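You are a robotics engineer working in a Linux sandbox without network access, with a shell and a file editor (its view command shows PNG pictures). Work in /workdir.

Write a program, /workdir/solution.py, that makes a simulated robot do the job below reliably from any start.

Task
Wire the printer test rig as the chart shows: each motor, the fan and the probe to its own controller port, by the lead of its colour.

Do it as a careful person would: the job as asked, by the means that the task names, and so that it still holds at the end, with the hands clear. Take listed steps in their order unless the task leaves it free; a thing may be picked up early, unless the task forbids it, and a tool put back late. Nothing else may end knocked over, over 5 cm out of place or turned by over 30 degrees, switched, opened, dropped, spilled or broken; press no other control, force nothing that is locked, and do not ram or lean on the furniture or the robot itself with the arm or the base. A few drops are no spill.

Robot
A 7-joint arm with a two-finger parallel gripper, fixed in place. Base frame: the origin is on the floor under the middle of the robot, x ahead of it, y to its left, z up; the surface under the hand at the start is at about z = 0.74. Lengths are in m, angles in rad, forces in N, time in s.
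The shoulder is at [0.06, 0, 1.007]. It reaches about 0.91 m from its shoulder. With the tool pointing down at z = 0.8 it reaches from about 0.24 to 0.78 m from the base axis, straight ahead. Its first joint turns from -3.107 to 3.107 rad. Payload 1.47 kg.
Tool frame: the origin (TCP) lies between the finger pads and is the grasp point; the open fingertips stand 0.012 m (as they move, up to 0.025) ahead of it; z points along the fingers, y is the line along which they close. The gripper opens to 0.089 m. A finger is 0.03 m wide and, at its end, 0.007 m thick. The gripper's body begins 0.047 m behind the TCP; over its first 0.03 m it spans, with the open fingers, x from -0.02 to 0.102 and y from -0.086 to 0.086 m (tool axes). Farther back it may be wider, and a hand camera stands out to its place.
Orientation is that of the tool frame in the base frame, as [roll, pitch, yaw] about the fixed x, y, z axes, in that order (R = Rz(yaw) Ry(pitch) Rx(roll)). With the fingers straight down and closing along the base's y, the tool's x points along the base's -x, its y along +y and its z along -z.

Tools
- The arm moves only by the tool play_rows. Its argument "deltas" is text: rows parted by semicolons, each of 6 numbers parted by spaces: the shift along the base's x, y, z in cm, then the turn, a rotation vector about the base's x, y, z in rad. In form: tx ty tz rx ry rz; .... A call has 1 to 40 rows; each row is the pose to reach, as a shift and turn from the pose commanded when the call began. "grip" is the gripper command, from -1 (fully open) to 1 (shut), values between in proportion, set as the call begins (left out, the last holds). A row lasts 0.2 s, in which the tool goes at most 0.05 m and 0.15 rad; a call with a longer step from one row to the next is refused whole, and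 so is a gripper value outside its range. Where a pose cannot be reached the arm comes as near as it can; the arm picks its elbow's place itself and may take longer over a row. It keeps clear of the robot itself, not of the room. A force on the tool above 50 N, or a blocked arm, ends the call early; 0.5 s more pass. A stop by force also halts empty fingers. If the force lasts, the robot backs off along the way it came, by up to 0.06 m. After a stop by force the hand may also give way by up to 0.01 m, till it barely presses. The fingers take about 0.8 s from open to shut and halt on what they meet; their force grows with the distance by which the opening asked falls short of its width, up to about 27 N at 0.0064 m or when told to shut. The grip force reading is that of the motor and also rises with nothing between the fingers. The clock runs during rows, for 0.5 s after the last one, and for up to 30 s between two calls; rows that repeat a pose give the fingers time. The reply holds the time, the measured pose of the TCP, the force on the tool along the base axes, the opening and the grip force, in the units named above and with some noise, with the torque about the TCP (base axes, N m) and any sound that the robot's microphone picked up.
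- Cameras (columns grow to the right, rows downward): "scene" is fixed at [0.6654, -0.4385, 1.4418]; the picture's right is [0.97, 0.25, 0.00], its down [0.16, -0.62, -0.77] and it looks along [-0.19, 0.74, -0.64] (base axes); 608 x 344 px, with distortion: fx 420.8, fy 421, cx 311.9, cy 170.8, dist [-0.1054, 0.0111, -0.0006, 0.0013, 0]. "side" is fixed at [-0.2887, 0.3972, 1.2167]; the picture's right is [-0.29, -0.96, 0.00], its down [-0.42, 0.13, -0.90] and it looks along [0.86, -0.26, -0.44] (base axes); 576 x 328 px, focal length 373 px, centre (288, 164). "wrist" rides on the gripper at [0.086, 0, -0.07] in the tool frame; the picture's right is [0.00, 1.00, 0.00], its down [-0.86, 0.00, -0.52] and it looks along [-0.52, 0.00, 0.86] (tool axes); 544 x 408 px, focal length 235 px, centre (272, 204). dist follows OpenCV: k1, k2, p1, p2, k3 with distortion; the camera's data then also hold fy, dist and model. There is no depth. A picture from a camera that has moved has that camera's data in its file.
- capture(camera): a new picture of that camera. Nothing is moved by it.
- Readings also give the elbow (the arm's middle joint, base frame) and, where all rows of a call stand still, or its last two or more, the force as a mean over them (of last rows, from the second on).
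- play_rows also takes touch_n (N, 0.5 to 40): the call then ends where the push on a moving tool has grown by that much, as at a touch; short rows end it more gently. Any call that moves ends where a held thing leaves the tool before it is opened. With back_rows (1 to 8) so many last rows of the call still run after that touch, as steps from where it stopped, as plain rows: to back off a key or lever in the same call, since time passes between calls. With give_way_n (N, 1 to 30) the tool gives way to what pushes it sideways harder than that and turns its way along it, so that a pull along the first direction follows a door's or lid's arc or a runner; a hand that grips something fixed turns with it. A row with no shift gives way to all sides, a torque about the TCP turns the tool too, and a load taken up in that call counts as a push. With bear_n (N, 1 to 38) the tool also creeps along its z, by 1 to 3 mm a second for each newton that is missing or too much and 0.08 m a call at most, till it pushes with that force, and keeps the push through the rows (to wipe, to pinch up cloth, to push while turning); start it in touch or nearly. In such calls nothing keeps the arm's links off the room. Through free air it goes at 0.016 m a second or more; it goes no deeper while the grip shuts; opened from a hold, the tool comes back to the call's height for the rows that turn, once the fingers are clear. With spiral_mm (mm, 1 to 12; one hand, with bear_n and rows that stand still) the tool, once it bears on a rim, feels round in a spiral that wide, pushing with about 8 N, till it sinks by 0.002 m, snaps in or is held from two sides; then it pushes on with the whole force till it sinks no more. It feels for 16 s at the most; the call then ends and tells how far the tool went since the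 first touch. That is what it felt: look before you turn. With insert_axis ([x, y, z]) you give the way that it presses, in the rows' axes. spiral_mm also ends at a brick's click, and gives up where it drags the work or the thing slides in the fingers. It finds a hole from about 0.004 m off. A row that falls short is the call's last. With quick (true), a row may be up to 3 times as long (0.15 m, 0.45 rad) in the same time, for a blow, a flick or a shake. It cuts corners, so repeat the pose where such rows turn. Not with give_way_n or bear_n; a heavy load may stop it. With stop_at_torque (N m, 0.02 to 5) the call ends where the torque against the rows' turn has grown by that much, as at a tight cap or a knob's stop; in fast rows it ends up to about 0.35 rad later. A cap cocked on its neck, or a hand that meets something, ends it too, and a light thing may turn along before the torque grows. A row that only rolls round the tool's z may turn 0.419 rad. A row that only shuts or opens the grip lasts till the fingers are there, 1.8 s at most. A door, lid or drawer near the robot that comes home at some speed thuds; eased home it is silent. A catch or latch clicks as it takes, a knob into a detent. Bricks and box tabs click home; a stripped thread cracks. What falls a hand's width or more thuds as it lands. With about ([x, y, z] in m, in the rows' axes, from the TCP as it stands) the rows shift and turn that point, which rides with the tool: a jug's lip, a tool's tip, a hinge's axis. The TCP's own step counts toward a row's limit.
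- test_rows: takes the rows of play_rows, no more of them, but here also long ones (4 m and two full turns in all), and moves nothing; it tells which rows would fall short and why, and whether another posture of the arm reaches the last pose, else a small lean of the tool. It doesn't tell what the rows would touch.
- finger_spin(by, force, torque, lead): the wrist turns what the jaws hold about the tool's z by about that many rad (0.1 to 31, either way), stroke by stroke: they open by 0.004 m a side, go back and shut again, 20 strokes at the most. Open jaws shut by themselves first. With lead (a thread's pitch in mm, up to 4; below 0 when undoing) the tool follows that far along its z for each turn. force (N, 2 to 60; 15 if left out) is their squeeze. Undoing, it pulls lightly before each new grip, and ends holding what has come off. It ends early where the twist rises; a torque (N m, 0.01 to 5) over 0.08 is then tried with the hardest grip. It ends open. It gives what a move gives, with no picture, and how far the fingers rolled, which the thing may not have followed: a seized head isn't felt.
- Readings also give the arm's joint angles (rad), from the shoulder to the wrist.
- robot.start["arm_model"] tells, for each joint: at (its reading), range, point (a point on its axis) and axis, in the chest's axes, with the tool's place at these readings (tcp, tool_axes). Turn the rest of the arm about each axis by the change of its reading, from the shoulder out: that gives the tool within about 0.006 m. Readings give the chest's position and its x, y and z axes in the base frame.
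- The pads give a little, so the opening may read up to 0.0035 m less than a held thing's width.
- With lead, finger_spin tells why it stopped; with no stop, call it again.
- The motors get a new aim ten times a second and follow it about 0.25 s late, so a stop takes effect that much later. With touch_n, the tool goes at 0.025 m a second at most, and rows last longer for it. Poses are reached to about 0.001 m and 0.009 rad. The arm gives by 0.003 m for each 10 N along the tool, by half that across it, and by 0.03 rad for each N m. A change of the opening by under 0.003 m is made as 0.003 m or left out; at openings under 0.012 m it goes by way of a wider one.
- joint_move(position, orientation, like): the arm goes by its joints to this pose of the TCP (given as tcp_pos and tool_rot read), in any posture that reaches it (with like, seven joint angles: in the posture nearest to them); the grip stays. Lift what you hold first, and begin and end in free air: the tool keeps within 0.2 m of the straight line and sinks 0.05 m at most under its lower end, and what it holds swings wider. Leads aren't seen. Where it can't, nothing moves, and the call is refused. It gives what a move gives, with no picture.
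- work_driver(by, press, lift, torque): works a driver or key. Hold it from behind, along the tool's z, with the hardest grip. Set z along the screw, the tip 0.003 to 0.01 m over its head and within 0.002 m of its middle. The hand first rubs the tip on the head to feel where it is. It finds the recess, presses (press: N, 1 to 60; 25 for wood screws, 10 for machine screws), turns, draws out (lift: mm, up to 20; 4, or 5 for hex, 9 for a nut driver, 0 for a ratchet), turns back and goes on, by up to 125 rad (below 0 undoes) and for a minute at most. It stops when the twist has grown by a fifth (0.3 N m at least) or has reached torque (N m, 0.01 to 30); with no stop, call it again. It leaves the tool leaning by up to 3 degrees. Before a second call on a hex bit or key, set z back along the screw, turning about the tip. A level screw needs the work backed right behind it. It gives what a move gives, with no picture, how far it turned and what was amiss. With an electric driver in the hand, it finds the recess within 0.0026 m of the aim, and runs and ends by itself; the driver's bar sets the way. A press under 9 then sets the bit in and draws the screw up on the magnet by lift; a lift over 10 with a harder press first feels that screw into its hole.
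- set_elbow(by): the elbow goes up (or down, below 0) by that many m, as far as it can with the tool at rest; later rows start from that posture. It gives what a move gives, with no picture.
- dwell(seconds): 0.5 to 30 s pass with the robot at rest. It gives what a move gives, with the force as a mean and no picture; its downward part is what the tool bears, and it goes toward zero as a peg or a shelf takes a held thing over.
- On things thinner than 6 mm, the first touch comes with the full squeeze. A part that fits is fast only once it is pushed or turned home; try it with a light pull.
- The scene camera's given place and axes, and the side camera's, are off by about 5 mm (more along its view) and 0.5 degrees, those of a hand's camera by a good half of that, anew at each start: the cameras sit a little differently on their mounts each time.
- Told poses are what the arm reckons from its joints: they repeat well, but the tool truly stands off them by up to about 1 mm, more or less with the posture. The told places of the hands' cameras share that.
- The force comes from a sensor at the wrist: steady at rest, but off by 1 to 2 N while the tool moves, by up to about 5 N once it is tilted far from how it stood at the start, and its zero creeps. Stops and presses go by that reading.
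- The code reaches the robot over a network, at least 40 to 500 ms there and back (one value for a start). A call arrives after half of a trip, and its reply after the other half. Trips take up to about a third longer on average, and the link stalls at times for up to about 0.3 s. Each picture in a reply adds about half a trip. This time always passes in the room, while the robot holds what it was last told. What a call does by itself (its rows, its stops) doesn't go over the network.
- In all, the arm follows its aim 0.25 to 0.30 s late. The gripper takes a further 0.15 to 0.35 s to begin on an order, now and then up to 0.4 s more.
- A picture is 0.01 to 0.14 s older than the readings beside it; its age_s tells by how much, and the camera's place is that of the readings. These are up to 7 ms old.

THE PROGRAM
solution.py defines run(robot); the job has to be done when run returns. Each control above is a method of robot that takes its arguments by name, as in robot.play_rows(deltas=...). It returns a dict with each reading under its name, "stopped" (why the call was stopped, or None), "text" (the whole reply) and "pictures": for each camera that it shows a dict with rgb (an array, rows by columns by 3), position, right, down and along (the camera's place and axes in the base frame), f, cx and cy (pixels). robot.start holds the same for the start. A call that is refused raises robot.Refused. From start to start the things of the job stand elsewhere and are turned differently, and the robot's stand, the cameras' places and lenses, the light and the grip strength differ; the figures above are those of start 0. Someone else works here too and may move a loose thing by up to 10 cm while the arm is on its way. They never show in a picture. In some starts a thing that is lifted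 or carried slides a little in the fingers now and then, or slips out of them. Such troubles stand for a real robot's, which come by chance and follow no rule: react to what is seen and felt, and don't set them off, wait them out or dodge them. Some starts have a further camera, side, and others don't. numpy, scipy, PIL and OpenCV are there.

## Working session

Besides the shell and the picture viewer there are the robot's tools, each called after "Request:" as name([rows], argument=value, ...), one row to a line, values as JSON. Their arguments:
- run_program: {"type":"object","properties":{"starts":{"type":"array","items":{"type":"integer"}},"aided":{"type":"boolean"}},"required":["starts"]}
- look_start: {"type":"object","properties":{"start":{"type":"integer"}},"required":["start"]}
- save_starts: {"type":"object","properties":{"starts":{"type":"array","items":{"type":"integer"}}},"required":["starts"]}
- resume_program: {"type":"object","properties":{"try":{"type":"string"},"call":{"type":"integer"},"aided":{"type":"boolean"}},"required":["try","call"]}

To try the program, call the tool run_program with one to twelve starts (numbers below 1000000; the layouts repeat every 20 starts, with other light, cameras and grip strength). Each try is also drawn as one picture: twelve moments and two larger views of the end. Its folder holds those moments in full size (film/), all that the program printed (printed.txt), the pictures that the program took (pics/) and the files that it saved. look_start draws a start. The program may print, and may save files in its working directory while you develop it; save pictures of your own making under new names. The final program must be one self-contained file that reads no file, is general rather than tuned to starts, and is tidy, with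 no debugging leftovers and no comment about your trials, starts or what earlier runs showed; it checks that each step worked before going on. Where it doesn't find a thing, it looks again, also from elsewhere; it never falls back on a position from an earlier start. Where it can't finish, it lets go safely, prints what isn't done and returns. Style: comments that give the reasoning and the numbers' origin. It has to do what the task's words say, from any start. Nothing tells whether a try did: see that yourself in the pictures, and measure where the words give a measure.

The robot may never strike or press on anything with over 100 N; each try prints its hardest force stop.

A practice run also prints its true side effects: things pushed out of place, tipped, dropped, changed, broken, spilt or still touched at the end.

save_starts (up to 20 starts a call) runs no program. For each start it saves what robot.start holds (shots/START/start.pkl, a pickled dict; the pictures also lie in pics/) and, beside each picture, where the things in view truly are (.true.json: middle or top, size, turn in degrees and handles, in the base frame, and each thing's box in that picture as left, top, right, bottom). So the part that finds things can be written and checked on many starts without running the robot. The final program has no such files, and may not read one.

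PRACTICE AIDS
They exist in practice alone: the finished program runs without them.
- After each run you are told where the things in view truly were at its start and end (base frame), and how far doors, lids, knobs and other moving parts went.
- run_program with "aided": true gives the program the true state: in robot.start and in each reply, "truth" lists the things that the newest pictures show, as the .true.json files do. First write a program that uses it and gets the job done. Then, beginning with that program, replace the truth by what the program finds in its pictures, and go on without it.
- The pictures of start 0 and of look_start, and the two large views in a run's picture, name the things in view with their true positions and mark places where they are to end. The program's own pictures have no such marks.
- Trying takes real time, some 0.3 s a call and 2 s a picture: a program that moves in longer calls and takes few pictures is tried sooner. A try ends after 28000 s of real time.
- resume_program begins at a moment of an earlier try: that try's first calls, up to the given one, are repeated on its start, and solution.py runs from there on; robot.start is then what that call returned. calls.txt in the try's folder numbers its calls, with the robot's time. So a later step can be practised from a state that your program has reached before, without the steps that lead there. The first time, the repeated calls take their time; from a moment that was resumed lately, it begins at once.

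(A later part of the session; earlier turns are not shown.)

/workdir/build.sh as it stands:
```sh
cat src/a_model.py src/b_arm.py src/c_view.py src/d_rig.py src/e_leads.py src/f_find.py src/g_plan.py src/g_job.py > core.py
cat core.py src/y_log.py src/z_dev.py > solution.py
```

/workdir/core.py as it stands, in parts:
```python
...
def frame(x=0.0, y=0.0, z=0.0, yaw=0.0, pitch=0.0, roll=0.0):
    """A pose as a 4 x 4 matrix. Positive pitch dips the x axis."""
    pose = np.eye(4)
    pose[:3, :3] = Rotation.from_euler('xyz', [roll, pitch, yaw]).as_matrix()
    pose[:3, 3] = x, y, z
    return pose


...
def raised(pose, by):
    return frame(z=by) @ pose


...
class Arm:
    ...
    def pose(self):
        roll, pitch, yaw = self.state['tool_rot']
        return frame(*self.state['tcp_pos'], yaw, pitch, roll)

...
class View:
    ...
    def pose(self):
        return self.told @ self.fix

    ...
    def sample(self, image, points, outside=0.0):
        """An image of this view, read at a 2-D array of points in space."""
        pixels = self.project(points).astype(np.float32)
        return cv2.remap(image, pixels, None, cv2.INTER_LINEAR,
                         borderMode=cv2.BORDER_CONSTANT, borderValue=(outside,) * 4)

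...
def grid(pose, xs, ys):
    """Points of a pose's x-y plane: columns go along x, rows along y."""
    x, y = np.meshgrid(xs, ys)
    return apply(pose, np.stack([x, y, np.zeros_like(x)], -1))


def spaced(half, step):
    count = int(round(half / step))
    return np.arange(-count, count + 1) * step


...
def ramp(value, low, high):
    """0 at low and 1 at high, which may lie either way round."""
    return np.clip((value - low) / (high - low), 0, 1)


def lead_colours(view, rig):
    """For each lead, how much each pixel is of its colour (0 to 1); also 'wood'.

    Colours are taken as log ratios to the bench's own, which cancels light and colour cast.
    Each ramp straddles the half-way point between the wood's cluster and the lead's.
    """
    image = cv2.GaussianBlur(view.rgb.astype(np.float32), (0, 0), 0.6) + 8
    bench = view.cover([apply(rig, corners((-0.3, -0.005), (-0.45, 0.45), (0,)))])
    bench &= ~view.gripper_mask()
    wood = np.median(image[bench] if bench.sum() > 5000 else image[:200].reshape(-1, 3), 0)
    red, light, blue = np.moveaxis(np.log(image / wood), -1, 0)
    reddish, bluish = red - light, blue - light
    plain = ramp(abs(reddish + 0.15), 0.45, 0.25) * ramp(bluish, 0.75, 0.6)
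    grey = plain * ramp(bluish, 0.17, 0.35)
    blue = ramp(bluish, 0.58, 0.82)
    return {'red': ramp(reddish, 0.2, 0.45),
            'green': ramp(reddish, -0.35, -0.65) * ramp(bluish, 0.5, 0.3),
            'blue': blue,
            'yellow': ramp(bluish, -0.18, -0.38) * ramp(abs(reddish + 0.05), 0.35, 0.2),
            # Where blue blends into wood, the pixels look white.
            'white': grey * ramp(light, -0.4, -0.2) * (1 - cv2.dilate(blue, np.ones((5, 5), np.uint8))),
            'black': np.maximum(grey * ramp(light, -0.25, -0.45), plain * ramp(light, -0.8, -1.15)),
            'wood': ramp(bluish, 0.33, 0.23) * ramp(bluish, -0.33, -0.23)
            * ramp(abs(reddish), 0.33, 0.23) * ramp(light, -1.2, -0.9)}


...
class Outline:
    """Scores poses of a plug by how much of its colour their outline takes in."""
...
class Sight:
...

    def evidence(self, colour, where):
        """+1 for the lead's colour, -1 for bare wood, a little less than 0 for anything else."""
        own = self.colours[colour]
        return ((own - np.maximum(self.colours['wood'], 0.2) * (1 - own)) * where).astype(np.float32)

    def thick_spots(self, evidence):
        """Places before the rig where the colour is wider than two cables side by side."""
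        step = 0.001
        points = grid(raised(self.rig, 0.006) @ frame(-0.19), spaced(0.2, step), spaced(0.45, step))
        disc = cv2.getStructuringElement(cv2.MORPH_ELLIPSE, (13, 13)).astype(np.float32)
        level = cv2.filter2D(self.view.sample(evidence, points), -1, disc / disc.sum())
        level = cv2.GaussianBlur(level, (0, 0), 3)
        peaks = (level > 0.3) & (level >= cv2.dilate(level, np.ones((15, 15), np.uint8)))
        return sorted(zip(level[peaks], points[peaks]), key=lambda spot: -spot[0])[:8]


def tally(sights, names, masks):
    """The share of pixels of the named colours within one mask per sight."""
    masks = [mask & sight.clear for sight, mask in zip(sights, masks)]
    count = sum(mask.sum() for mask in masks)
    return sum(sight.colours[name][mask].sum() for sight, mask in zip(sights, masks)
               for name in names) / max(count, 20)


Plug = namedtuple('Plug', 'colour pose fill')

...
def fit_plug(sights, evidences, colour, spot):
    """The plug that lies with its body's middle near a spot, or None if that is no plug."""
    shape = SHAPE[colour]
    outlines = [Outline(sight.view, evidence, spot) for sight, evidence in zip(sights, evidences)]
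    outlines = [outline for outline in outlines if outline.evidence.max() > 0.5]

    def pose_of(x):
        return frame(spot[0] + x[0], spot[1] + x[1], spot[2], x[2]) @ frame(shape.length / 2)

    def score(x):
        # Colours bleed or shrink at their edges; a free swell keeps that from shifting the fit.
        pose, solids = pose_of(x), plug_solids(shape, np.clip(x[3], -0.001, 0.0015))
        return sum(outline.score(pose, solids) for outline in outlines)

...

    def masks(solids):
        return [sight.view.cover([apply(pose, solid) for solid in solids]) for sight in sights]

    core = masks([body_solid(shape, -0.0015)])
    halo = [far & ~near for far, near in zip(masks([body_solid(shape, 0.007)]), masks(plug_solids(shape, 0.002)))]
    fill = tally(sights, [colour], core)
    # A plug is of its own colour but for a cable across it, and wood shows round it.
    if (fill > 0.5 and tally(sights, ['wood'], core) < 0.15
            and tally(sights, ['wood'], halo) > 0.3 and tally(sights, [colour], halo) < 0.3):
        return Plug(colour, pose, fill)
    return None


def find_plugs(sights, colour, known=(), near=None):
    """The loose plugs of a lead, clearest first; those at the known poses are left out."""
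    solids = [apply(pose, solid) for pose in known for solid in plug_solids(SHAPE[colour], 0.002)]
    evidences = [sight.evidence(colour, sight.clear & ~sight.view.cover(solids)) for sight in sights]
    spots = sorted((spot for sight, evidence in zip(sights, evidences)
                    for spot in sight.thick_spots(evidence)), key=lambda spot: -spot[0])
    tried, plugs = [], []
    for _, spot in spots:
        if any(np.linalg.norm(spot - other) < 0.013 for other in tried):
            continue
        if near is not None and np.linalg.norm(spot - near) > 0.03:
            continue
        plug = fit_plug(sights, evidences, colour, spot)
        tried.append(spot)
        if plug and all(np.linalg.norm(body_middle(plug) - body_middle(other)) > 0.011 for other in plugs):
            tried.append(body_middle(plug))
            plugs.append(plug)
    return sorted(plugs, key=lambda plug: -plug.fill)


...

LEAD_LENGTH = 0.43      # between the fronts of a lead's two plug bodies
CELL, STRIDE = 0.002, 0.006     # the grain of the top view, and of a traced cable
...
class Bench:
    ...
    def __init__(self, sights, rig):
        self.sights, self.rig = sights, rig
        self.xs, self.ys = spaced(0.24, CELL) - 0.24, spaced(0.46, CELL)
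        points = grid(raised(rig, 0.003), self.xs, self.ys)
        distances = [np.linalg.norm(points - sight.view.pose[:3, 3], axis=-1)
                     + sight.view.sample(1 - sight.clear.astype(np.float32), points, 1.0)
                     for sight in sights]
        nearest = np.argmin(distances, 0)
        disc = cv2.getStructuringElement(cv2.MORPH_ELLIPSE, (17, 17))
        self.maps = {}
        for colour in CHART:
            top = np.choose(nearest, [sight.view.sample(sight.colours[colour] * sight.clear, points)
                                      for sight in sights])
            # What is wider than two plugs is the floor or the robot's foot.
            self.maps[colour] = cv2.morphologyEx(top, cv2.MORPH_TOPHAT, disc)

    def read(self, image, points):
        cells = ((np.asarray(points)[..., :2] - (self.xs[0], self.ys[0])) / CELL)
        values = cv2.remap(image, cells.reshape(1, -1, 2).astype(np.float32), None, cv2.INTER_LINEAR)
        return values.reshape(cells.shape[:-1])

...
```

View /workdir/v/a.png

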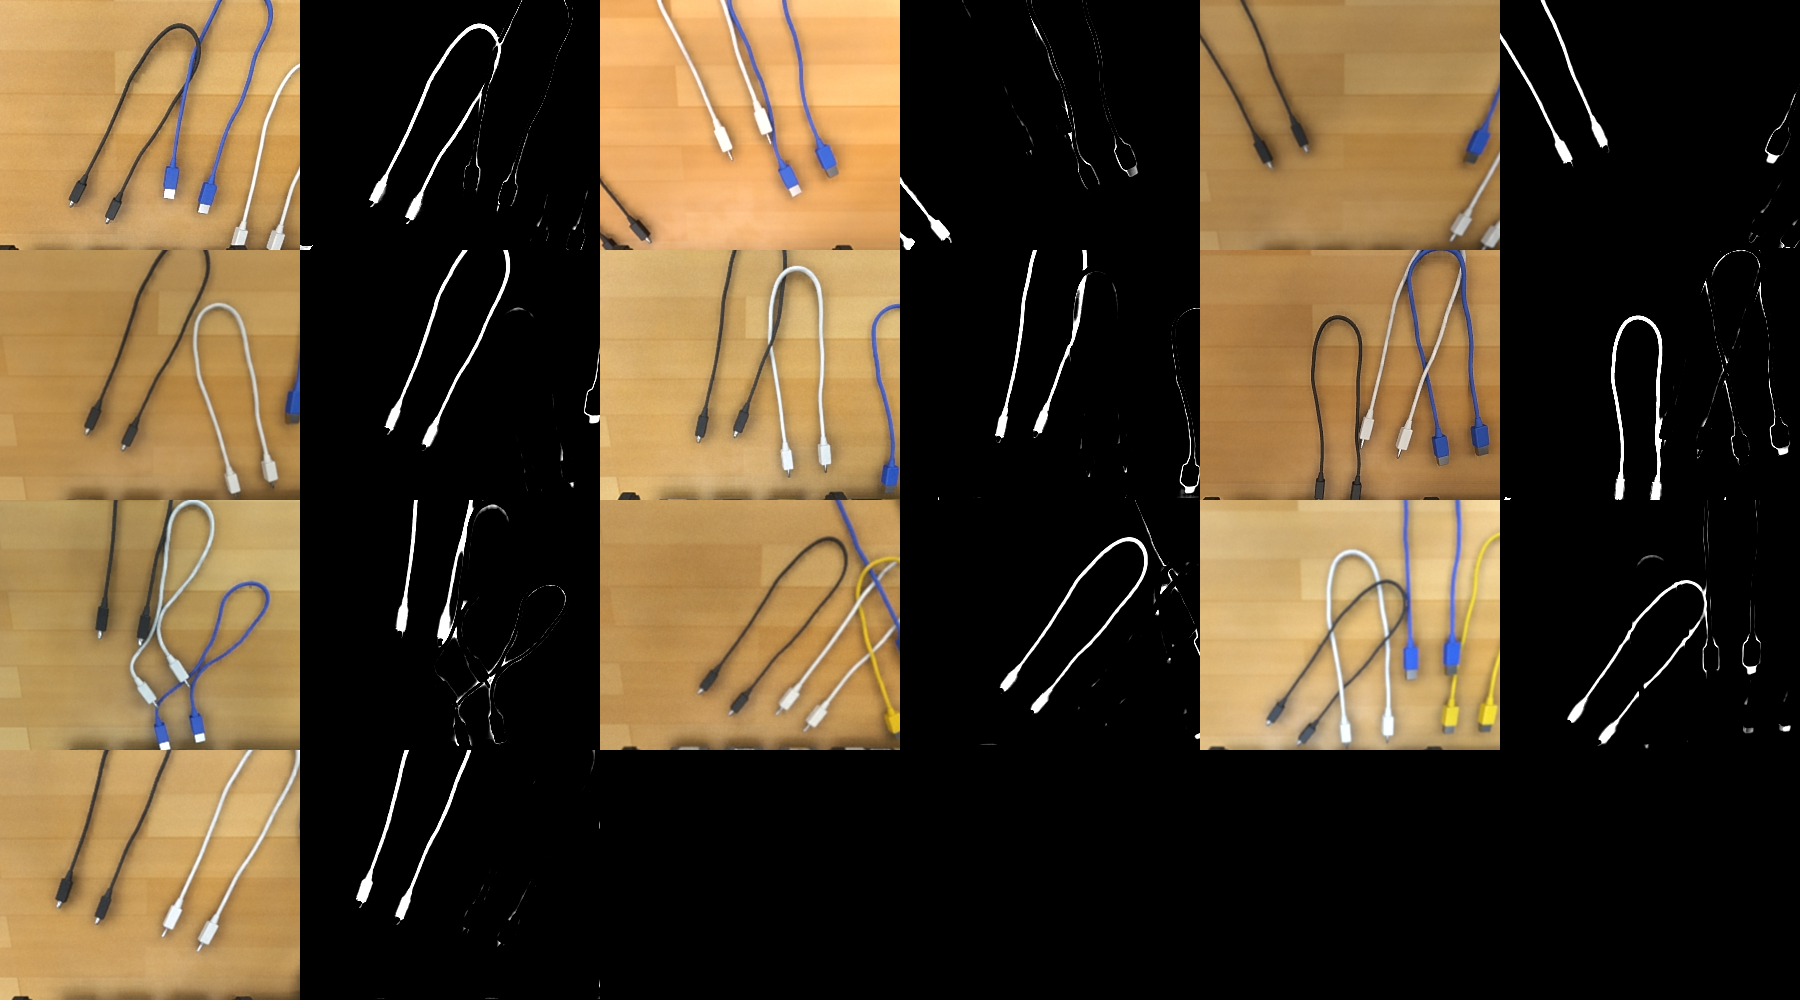

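```bash
cd /workdir && cp -r src src_v1 && python3 - <<'E'
import re
def sub(f,a,b):
    s=open(f).read(); assert a in s,(f,a); open(f,'w').write(s.replace(a,b))
sub('src/e_leads.py','''    blue = ramp(bluish, 0.58, 0.82)
    return {'red': ramp(reddish, 0.2, 0.45),
            'green': ramp(reddish, -0.35, -0.65) * ramp(bluish, 0.5, 0.3),
            'blue': blue,
            'yellow': ramp(bluish, -0.18, -0.38) * ramp(abs(reddish + 0.05), 0.35, 0.2),
            # Where blue blends into wood, the pixels look white.
            'white': grey * ramp(light, -0.4, -0.2) * (1 - cv2.dilate(blue, np.ones((5, 5), np.uint8))),
            'black': np.maximum(grey * ramp(light, -0.25, -0.45), plain * ramp(light, -0.8, -1.15)),
            'wood': ramp(bluish, 0.33, 0.23) * ramp(bluish, -0.33, -0.23)
            * ramp(abs(reddish), 0.33, 0.23) * ramp(light, -1.2, -0.9)}
''','''    shares = {'red': ramp(reddish, 0.2, 0.45),
              'green': ramp(reddish, -0.35, -0.65) * ramp(bluish, 0.5, 0.3),
              'blue': ramp(bluish, 0.58, 0.82),
              'yellow': ramp(bluish, -0.18, -0.38) * ramp(abs(reddish + 0.05), 0.35, 0.2)}
    # Where a strong colour blends into the wood, the pixels look white or black.
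    apart = 1 - cv2.dilate(np.max([shares[name] for name in ('red', 'green', 'blue')], 0), disc(7))
    # From afar the black cable is only a line that is darker than what lies beside it.
    line = ramp(cv2.morphologyEx(red, cv2.MORPH_BLACKHAT, disc(9)), 0.22, 0.47)
    shares['white'] = apart * grey * ramp(light, -0.4, -0.2)
    shares['black'] = apart * np.max([grey * ramp(light, -0.25, -0.45), plain * ramp(light, -0.8, -1.15),
                                      line * ramp(light, -0.15, -0.3)], 0)
    shares['wood'] = (ramp(abs(bluish), 0.33, 0.23) * ramp(abs(reddish), 0.33, 0.23)
                      * ramp(light, -1.2, -0.9) * (1 - shares['black']))
    return shares
''')
sub('src/e_leads.py','''def lead_colours(''','''def disc(width):
    return cv2.getStructuringElement(cv2.MORPH_ELLIPSE, (width, width))


def lead_colours(''')
sub('src/f_find.py','''        disc = cv2.getStructuringElement(cv2.MORPH_ELLIPSE, (13, 13)).astype(np.float32)
        level = cv2.filter2D(self.view.sample(evidence, points), -1, disc / disc.sum())
''','''        level = cv2.filter2D(self.view.sample(evidence, points), -1, disc(13) / disc(13).sum())
''')
sub('src/f_find.py',"grid(raised(self.rig, 0.006) @ frame(-0.19), spaced(0.2, step), spaced(0.45, step))","grid(raised(self.rig, 0.006) @ frame(-0.16), spaced(0.17, step), spaced(0.42, step))")
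sub('src/f_find.py',"Plug = namedtuple('Plug', 'colour pose fill')","# fill: how much of the body shows the lead's colour; free: whether bare wood shows round it.\nPlug = namedtuple('Plug', 'colour pose fill free')")
sub('src/f_find.py','''    outlines = [Outline(sight.view, evidence, spot) for sight, evidence in zip(sights, evidences)]
    outlines = [outline for outline in outlines if outline.evidence.max() > 0.5]
''','''    best_two = np.argsort([sight.remoteness(spot[None, None])[0, 0] for sight in sights])[:2]
    outlines = [Outline(sights[index].view, evidences[index], spot) for index in best_two]
    sights = [sights[index] for index in best_two]
''')
sub('src/f_find.py','''    if (fill > 0.5 and tally(sights, ['wood'], core) < 0.15
            and tally(sights, ['wood'], halo) > 0.3 and tally(sights, [colour], halo) < 0.3):
        return Plug(colour, pose, fill)
    return None
''','''    wood, own = tally(sights, ['wood'], halo), tally(sights, [colour], halo)
    if fill > 0.5 and tally(sights, ['wood'], core) < 0.15 and wood > 0.15 and own < 0.5:
        return Plug(colour, pose, fill, wood > 0.3 and own < 0.25)
    return None
''')
sub('src/f_find.py',"key=lambda plug: -plug.fill)","key=lambda plug: -plug.fill - 0.3 * plug.free)")
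sub('src/f_find.py','''    def evidence(self''','''    def remoteness(self, points):
        """The camera's distance from a 2-D array of points, plus 1 m where it cannot see them."""
        hidden = self.view.sample(1 - self.clear.astype(np.float32), points, 1.0)
        return np.linalg.norm(points - self.view.pose[:3, 3], axis=-1) + hidden

    def evidence(self''')
sub('src/g_plan.py','LEAD_LENGTH = 0.43 ','LEAD_LENGTH = 0.46 ')
sub('src/g_plan.py','''        distances = [np.linalg.norm(points - sight.view.pose[:3, 3], axis=-1)
                     + sight.view.sample(1 - sight.clear.astype(np.float32), points, 1.0)
                     for sight in sights]
        nearest = np.argmin(distances, 0)
        disc = cv2.getStructuringElement(cv2.MORPH_ELLIPSE, (17, 17))
''','''        nearest = np.argmin([sight.remoteness(points) for sight in sights], 0)
''')
sub('src/g_plan.py',"cv2.morphologyEx(top, cv2.MORPH_TOPHAT, disc)","ramp(cv2.morphologyEx(top, cv2.MORPH_TOPHAT, disc(17)), 0.35, 0.75)")
E
cat src/a_model.py src/b_arm.py src/c_view.py src/d_rig.py src/e_leads.py src/f_find.py src/g_plan.py > core.py; python3 tb.py; cat t4.py | head -30
```

```text
red 2 0.004; gre 2 0.005; blu 2 0.007; yel 2 0.006; bla 2 0.007; whi 2 0.008; 5.277368783950806
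red 2 0.005; gre 2 0.006; blu 2 0.008; yel 2 0.007; bla 2 0.008; whi 2 0.006; 4.940655469894409
red 2 0.022; gre 2 0.001; blu 2 0.004; yel 2 0.009; bla 2 0.006; whi 2 0.002; 5.045519113540649
red 2 0.009; gre 2 0.0; blu 2 0.003; yel 2 0.005; bla 2 0.006; whi 2 0.002; 5.028771877288818
from dv import *
from core import *
from t1 import truth
import glob,sys,time
for f in sorted(glob.glob('runs/00[67]*/data.pkl')):
    s=int(f.split('start')[1].split('/')[0]); D=pickle.load(open(f,'rb'))
    rig=D['rig'].copy(); rig[2,3]=0.74
    t0=time.time()
    S=[Sight(mk(d,View),rig) for d in D['views'][:3]]
    T=truth(s); out=[]
    for c in CHART:
        for p in find_plugs(S,c):
            e='?'
            for t in T:
                if t['name']==c+' plug':
                    sh=SHAPE[c]
                    P=frame(*t['centre'],np.radians(t['yaw']+90))@frame((sh.length-sh.nose)/2)
                    d=inverse(P)@p.pose
                    if np.linalg.norm(d[:3,3])<0.03: e='%.1f,%.1f,%.0f'%(d[0,3]*1e3,d[1,3]*1e3,np.degrees(yaw_of(d)))
            if e=='?': e='(%.0f)'%np.degrees(yaw_of(inverse(rig)@p.pose))
            out.append('%s %.2f %s'%(c[:3],p.fill,e))
    print(s,'%.1fs'%(time.time()-t0),' | '.join(out))
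```

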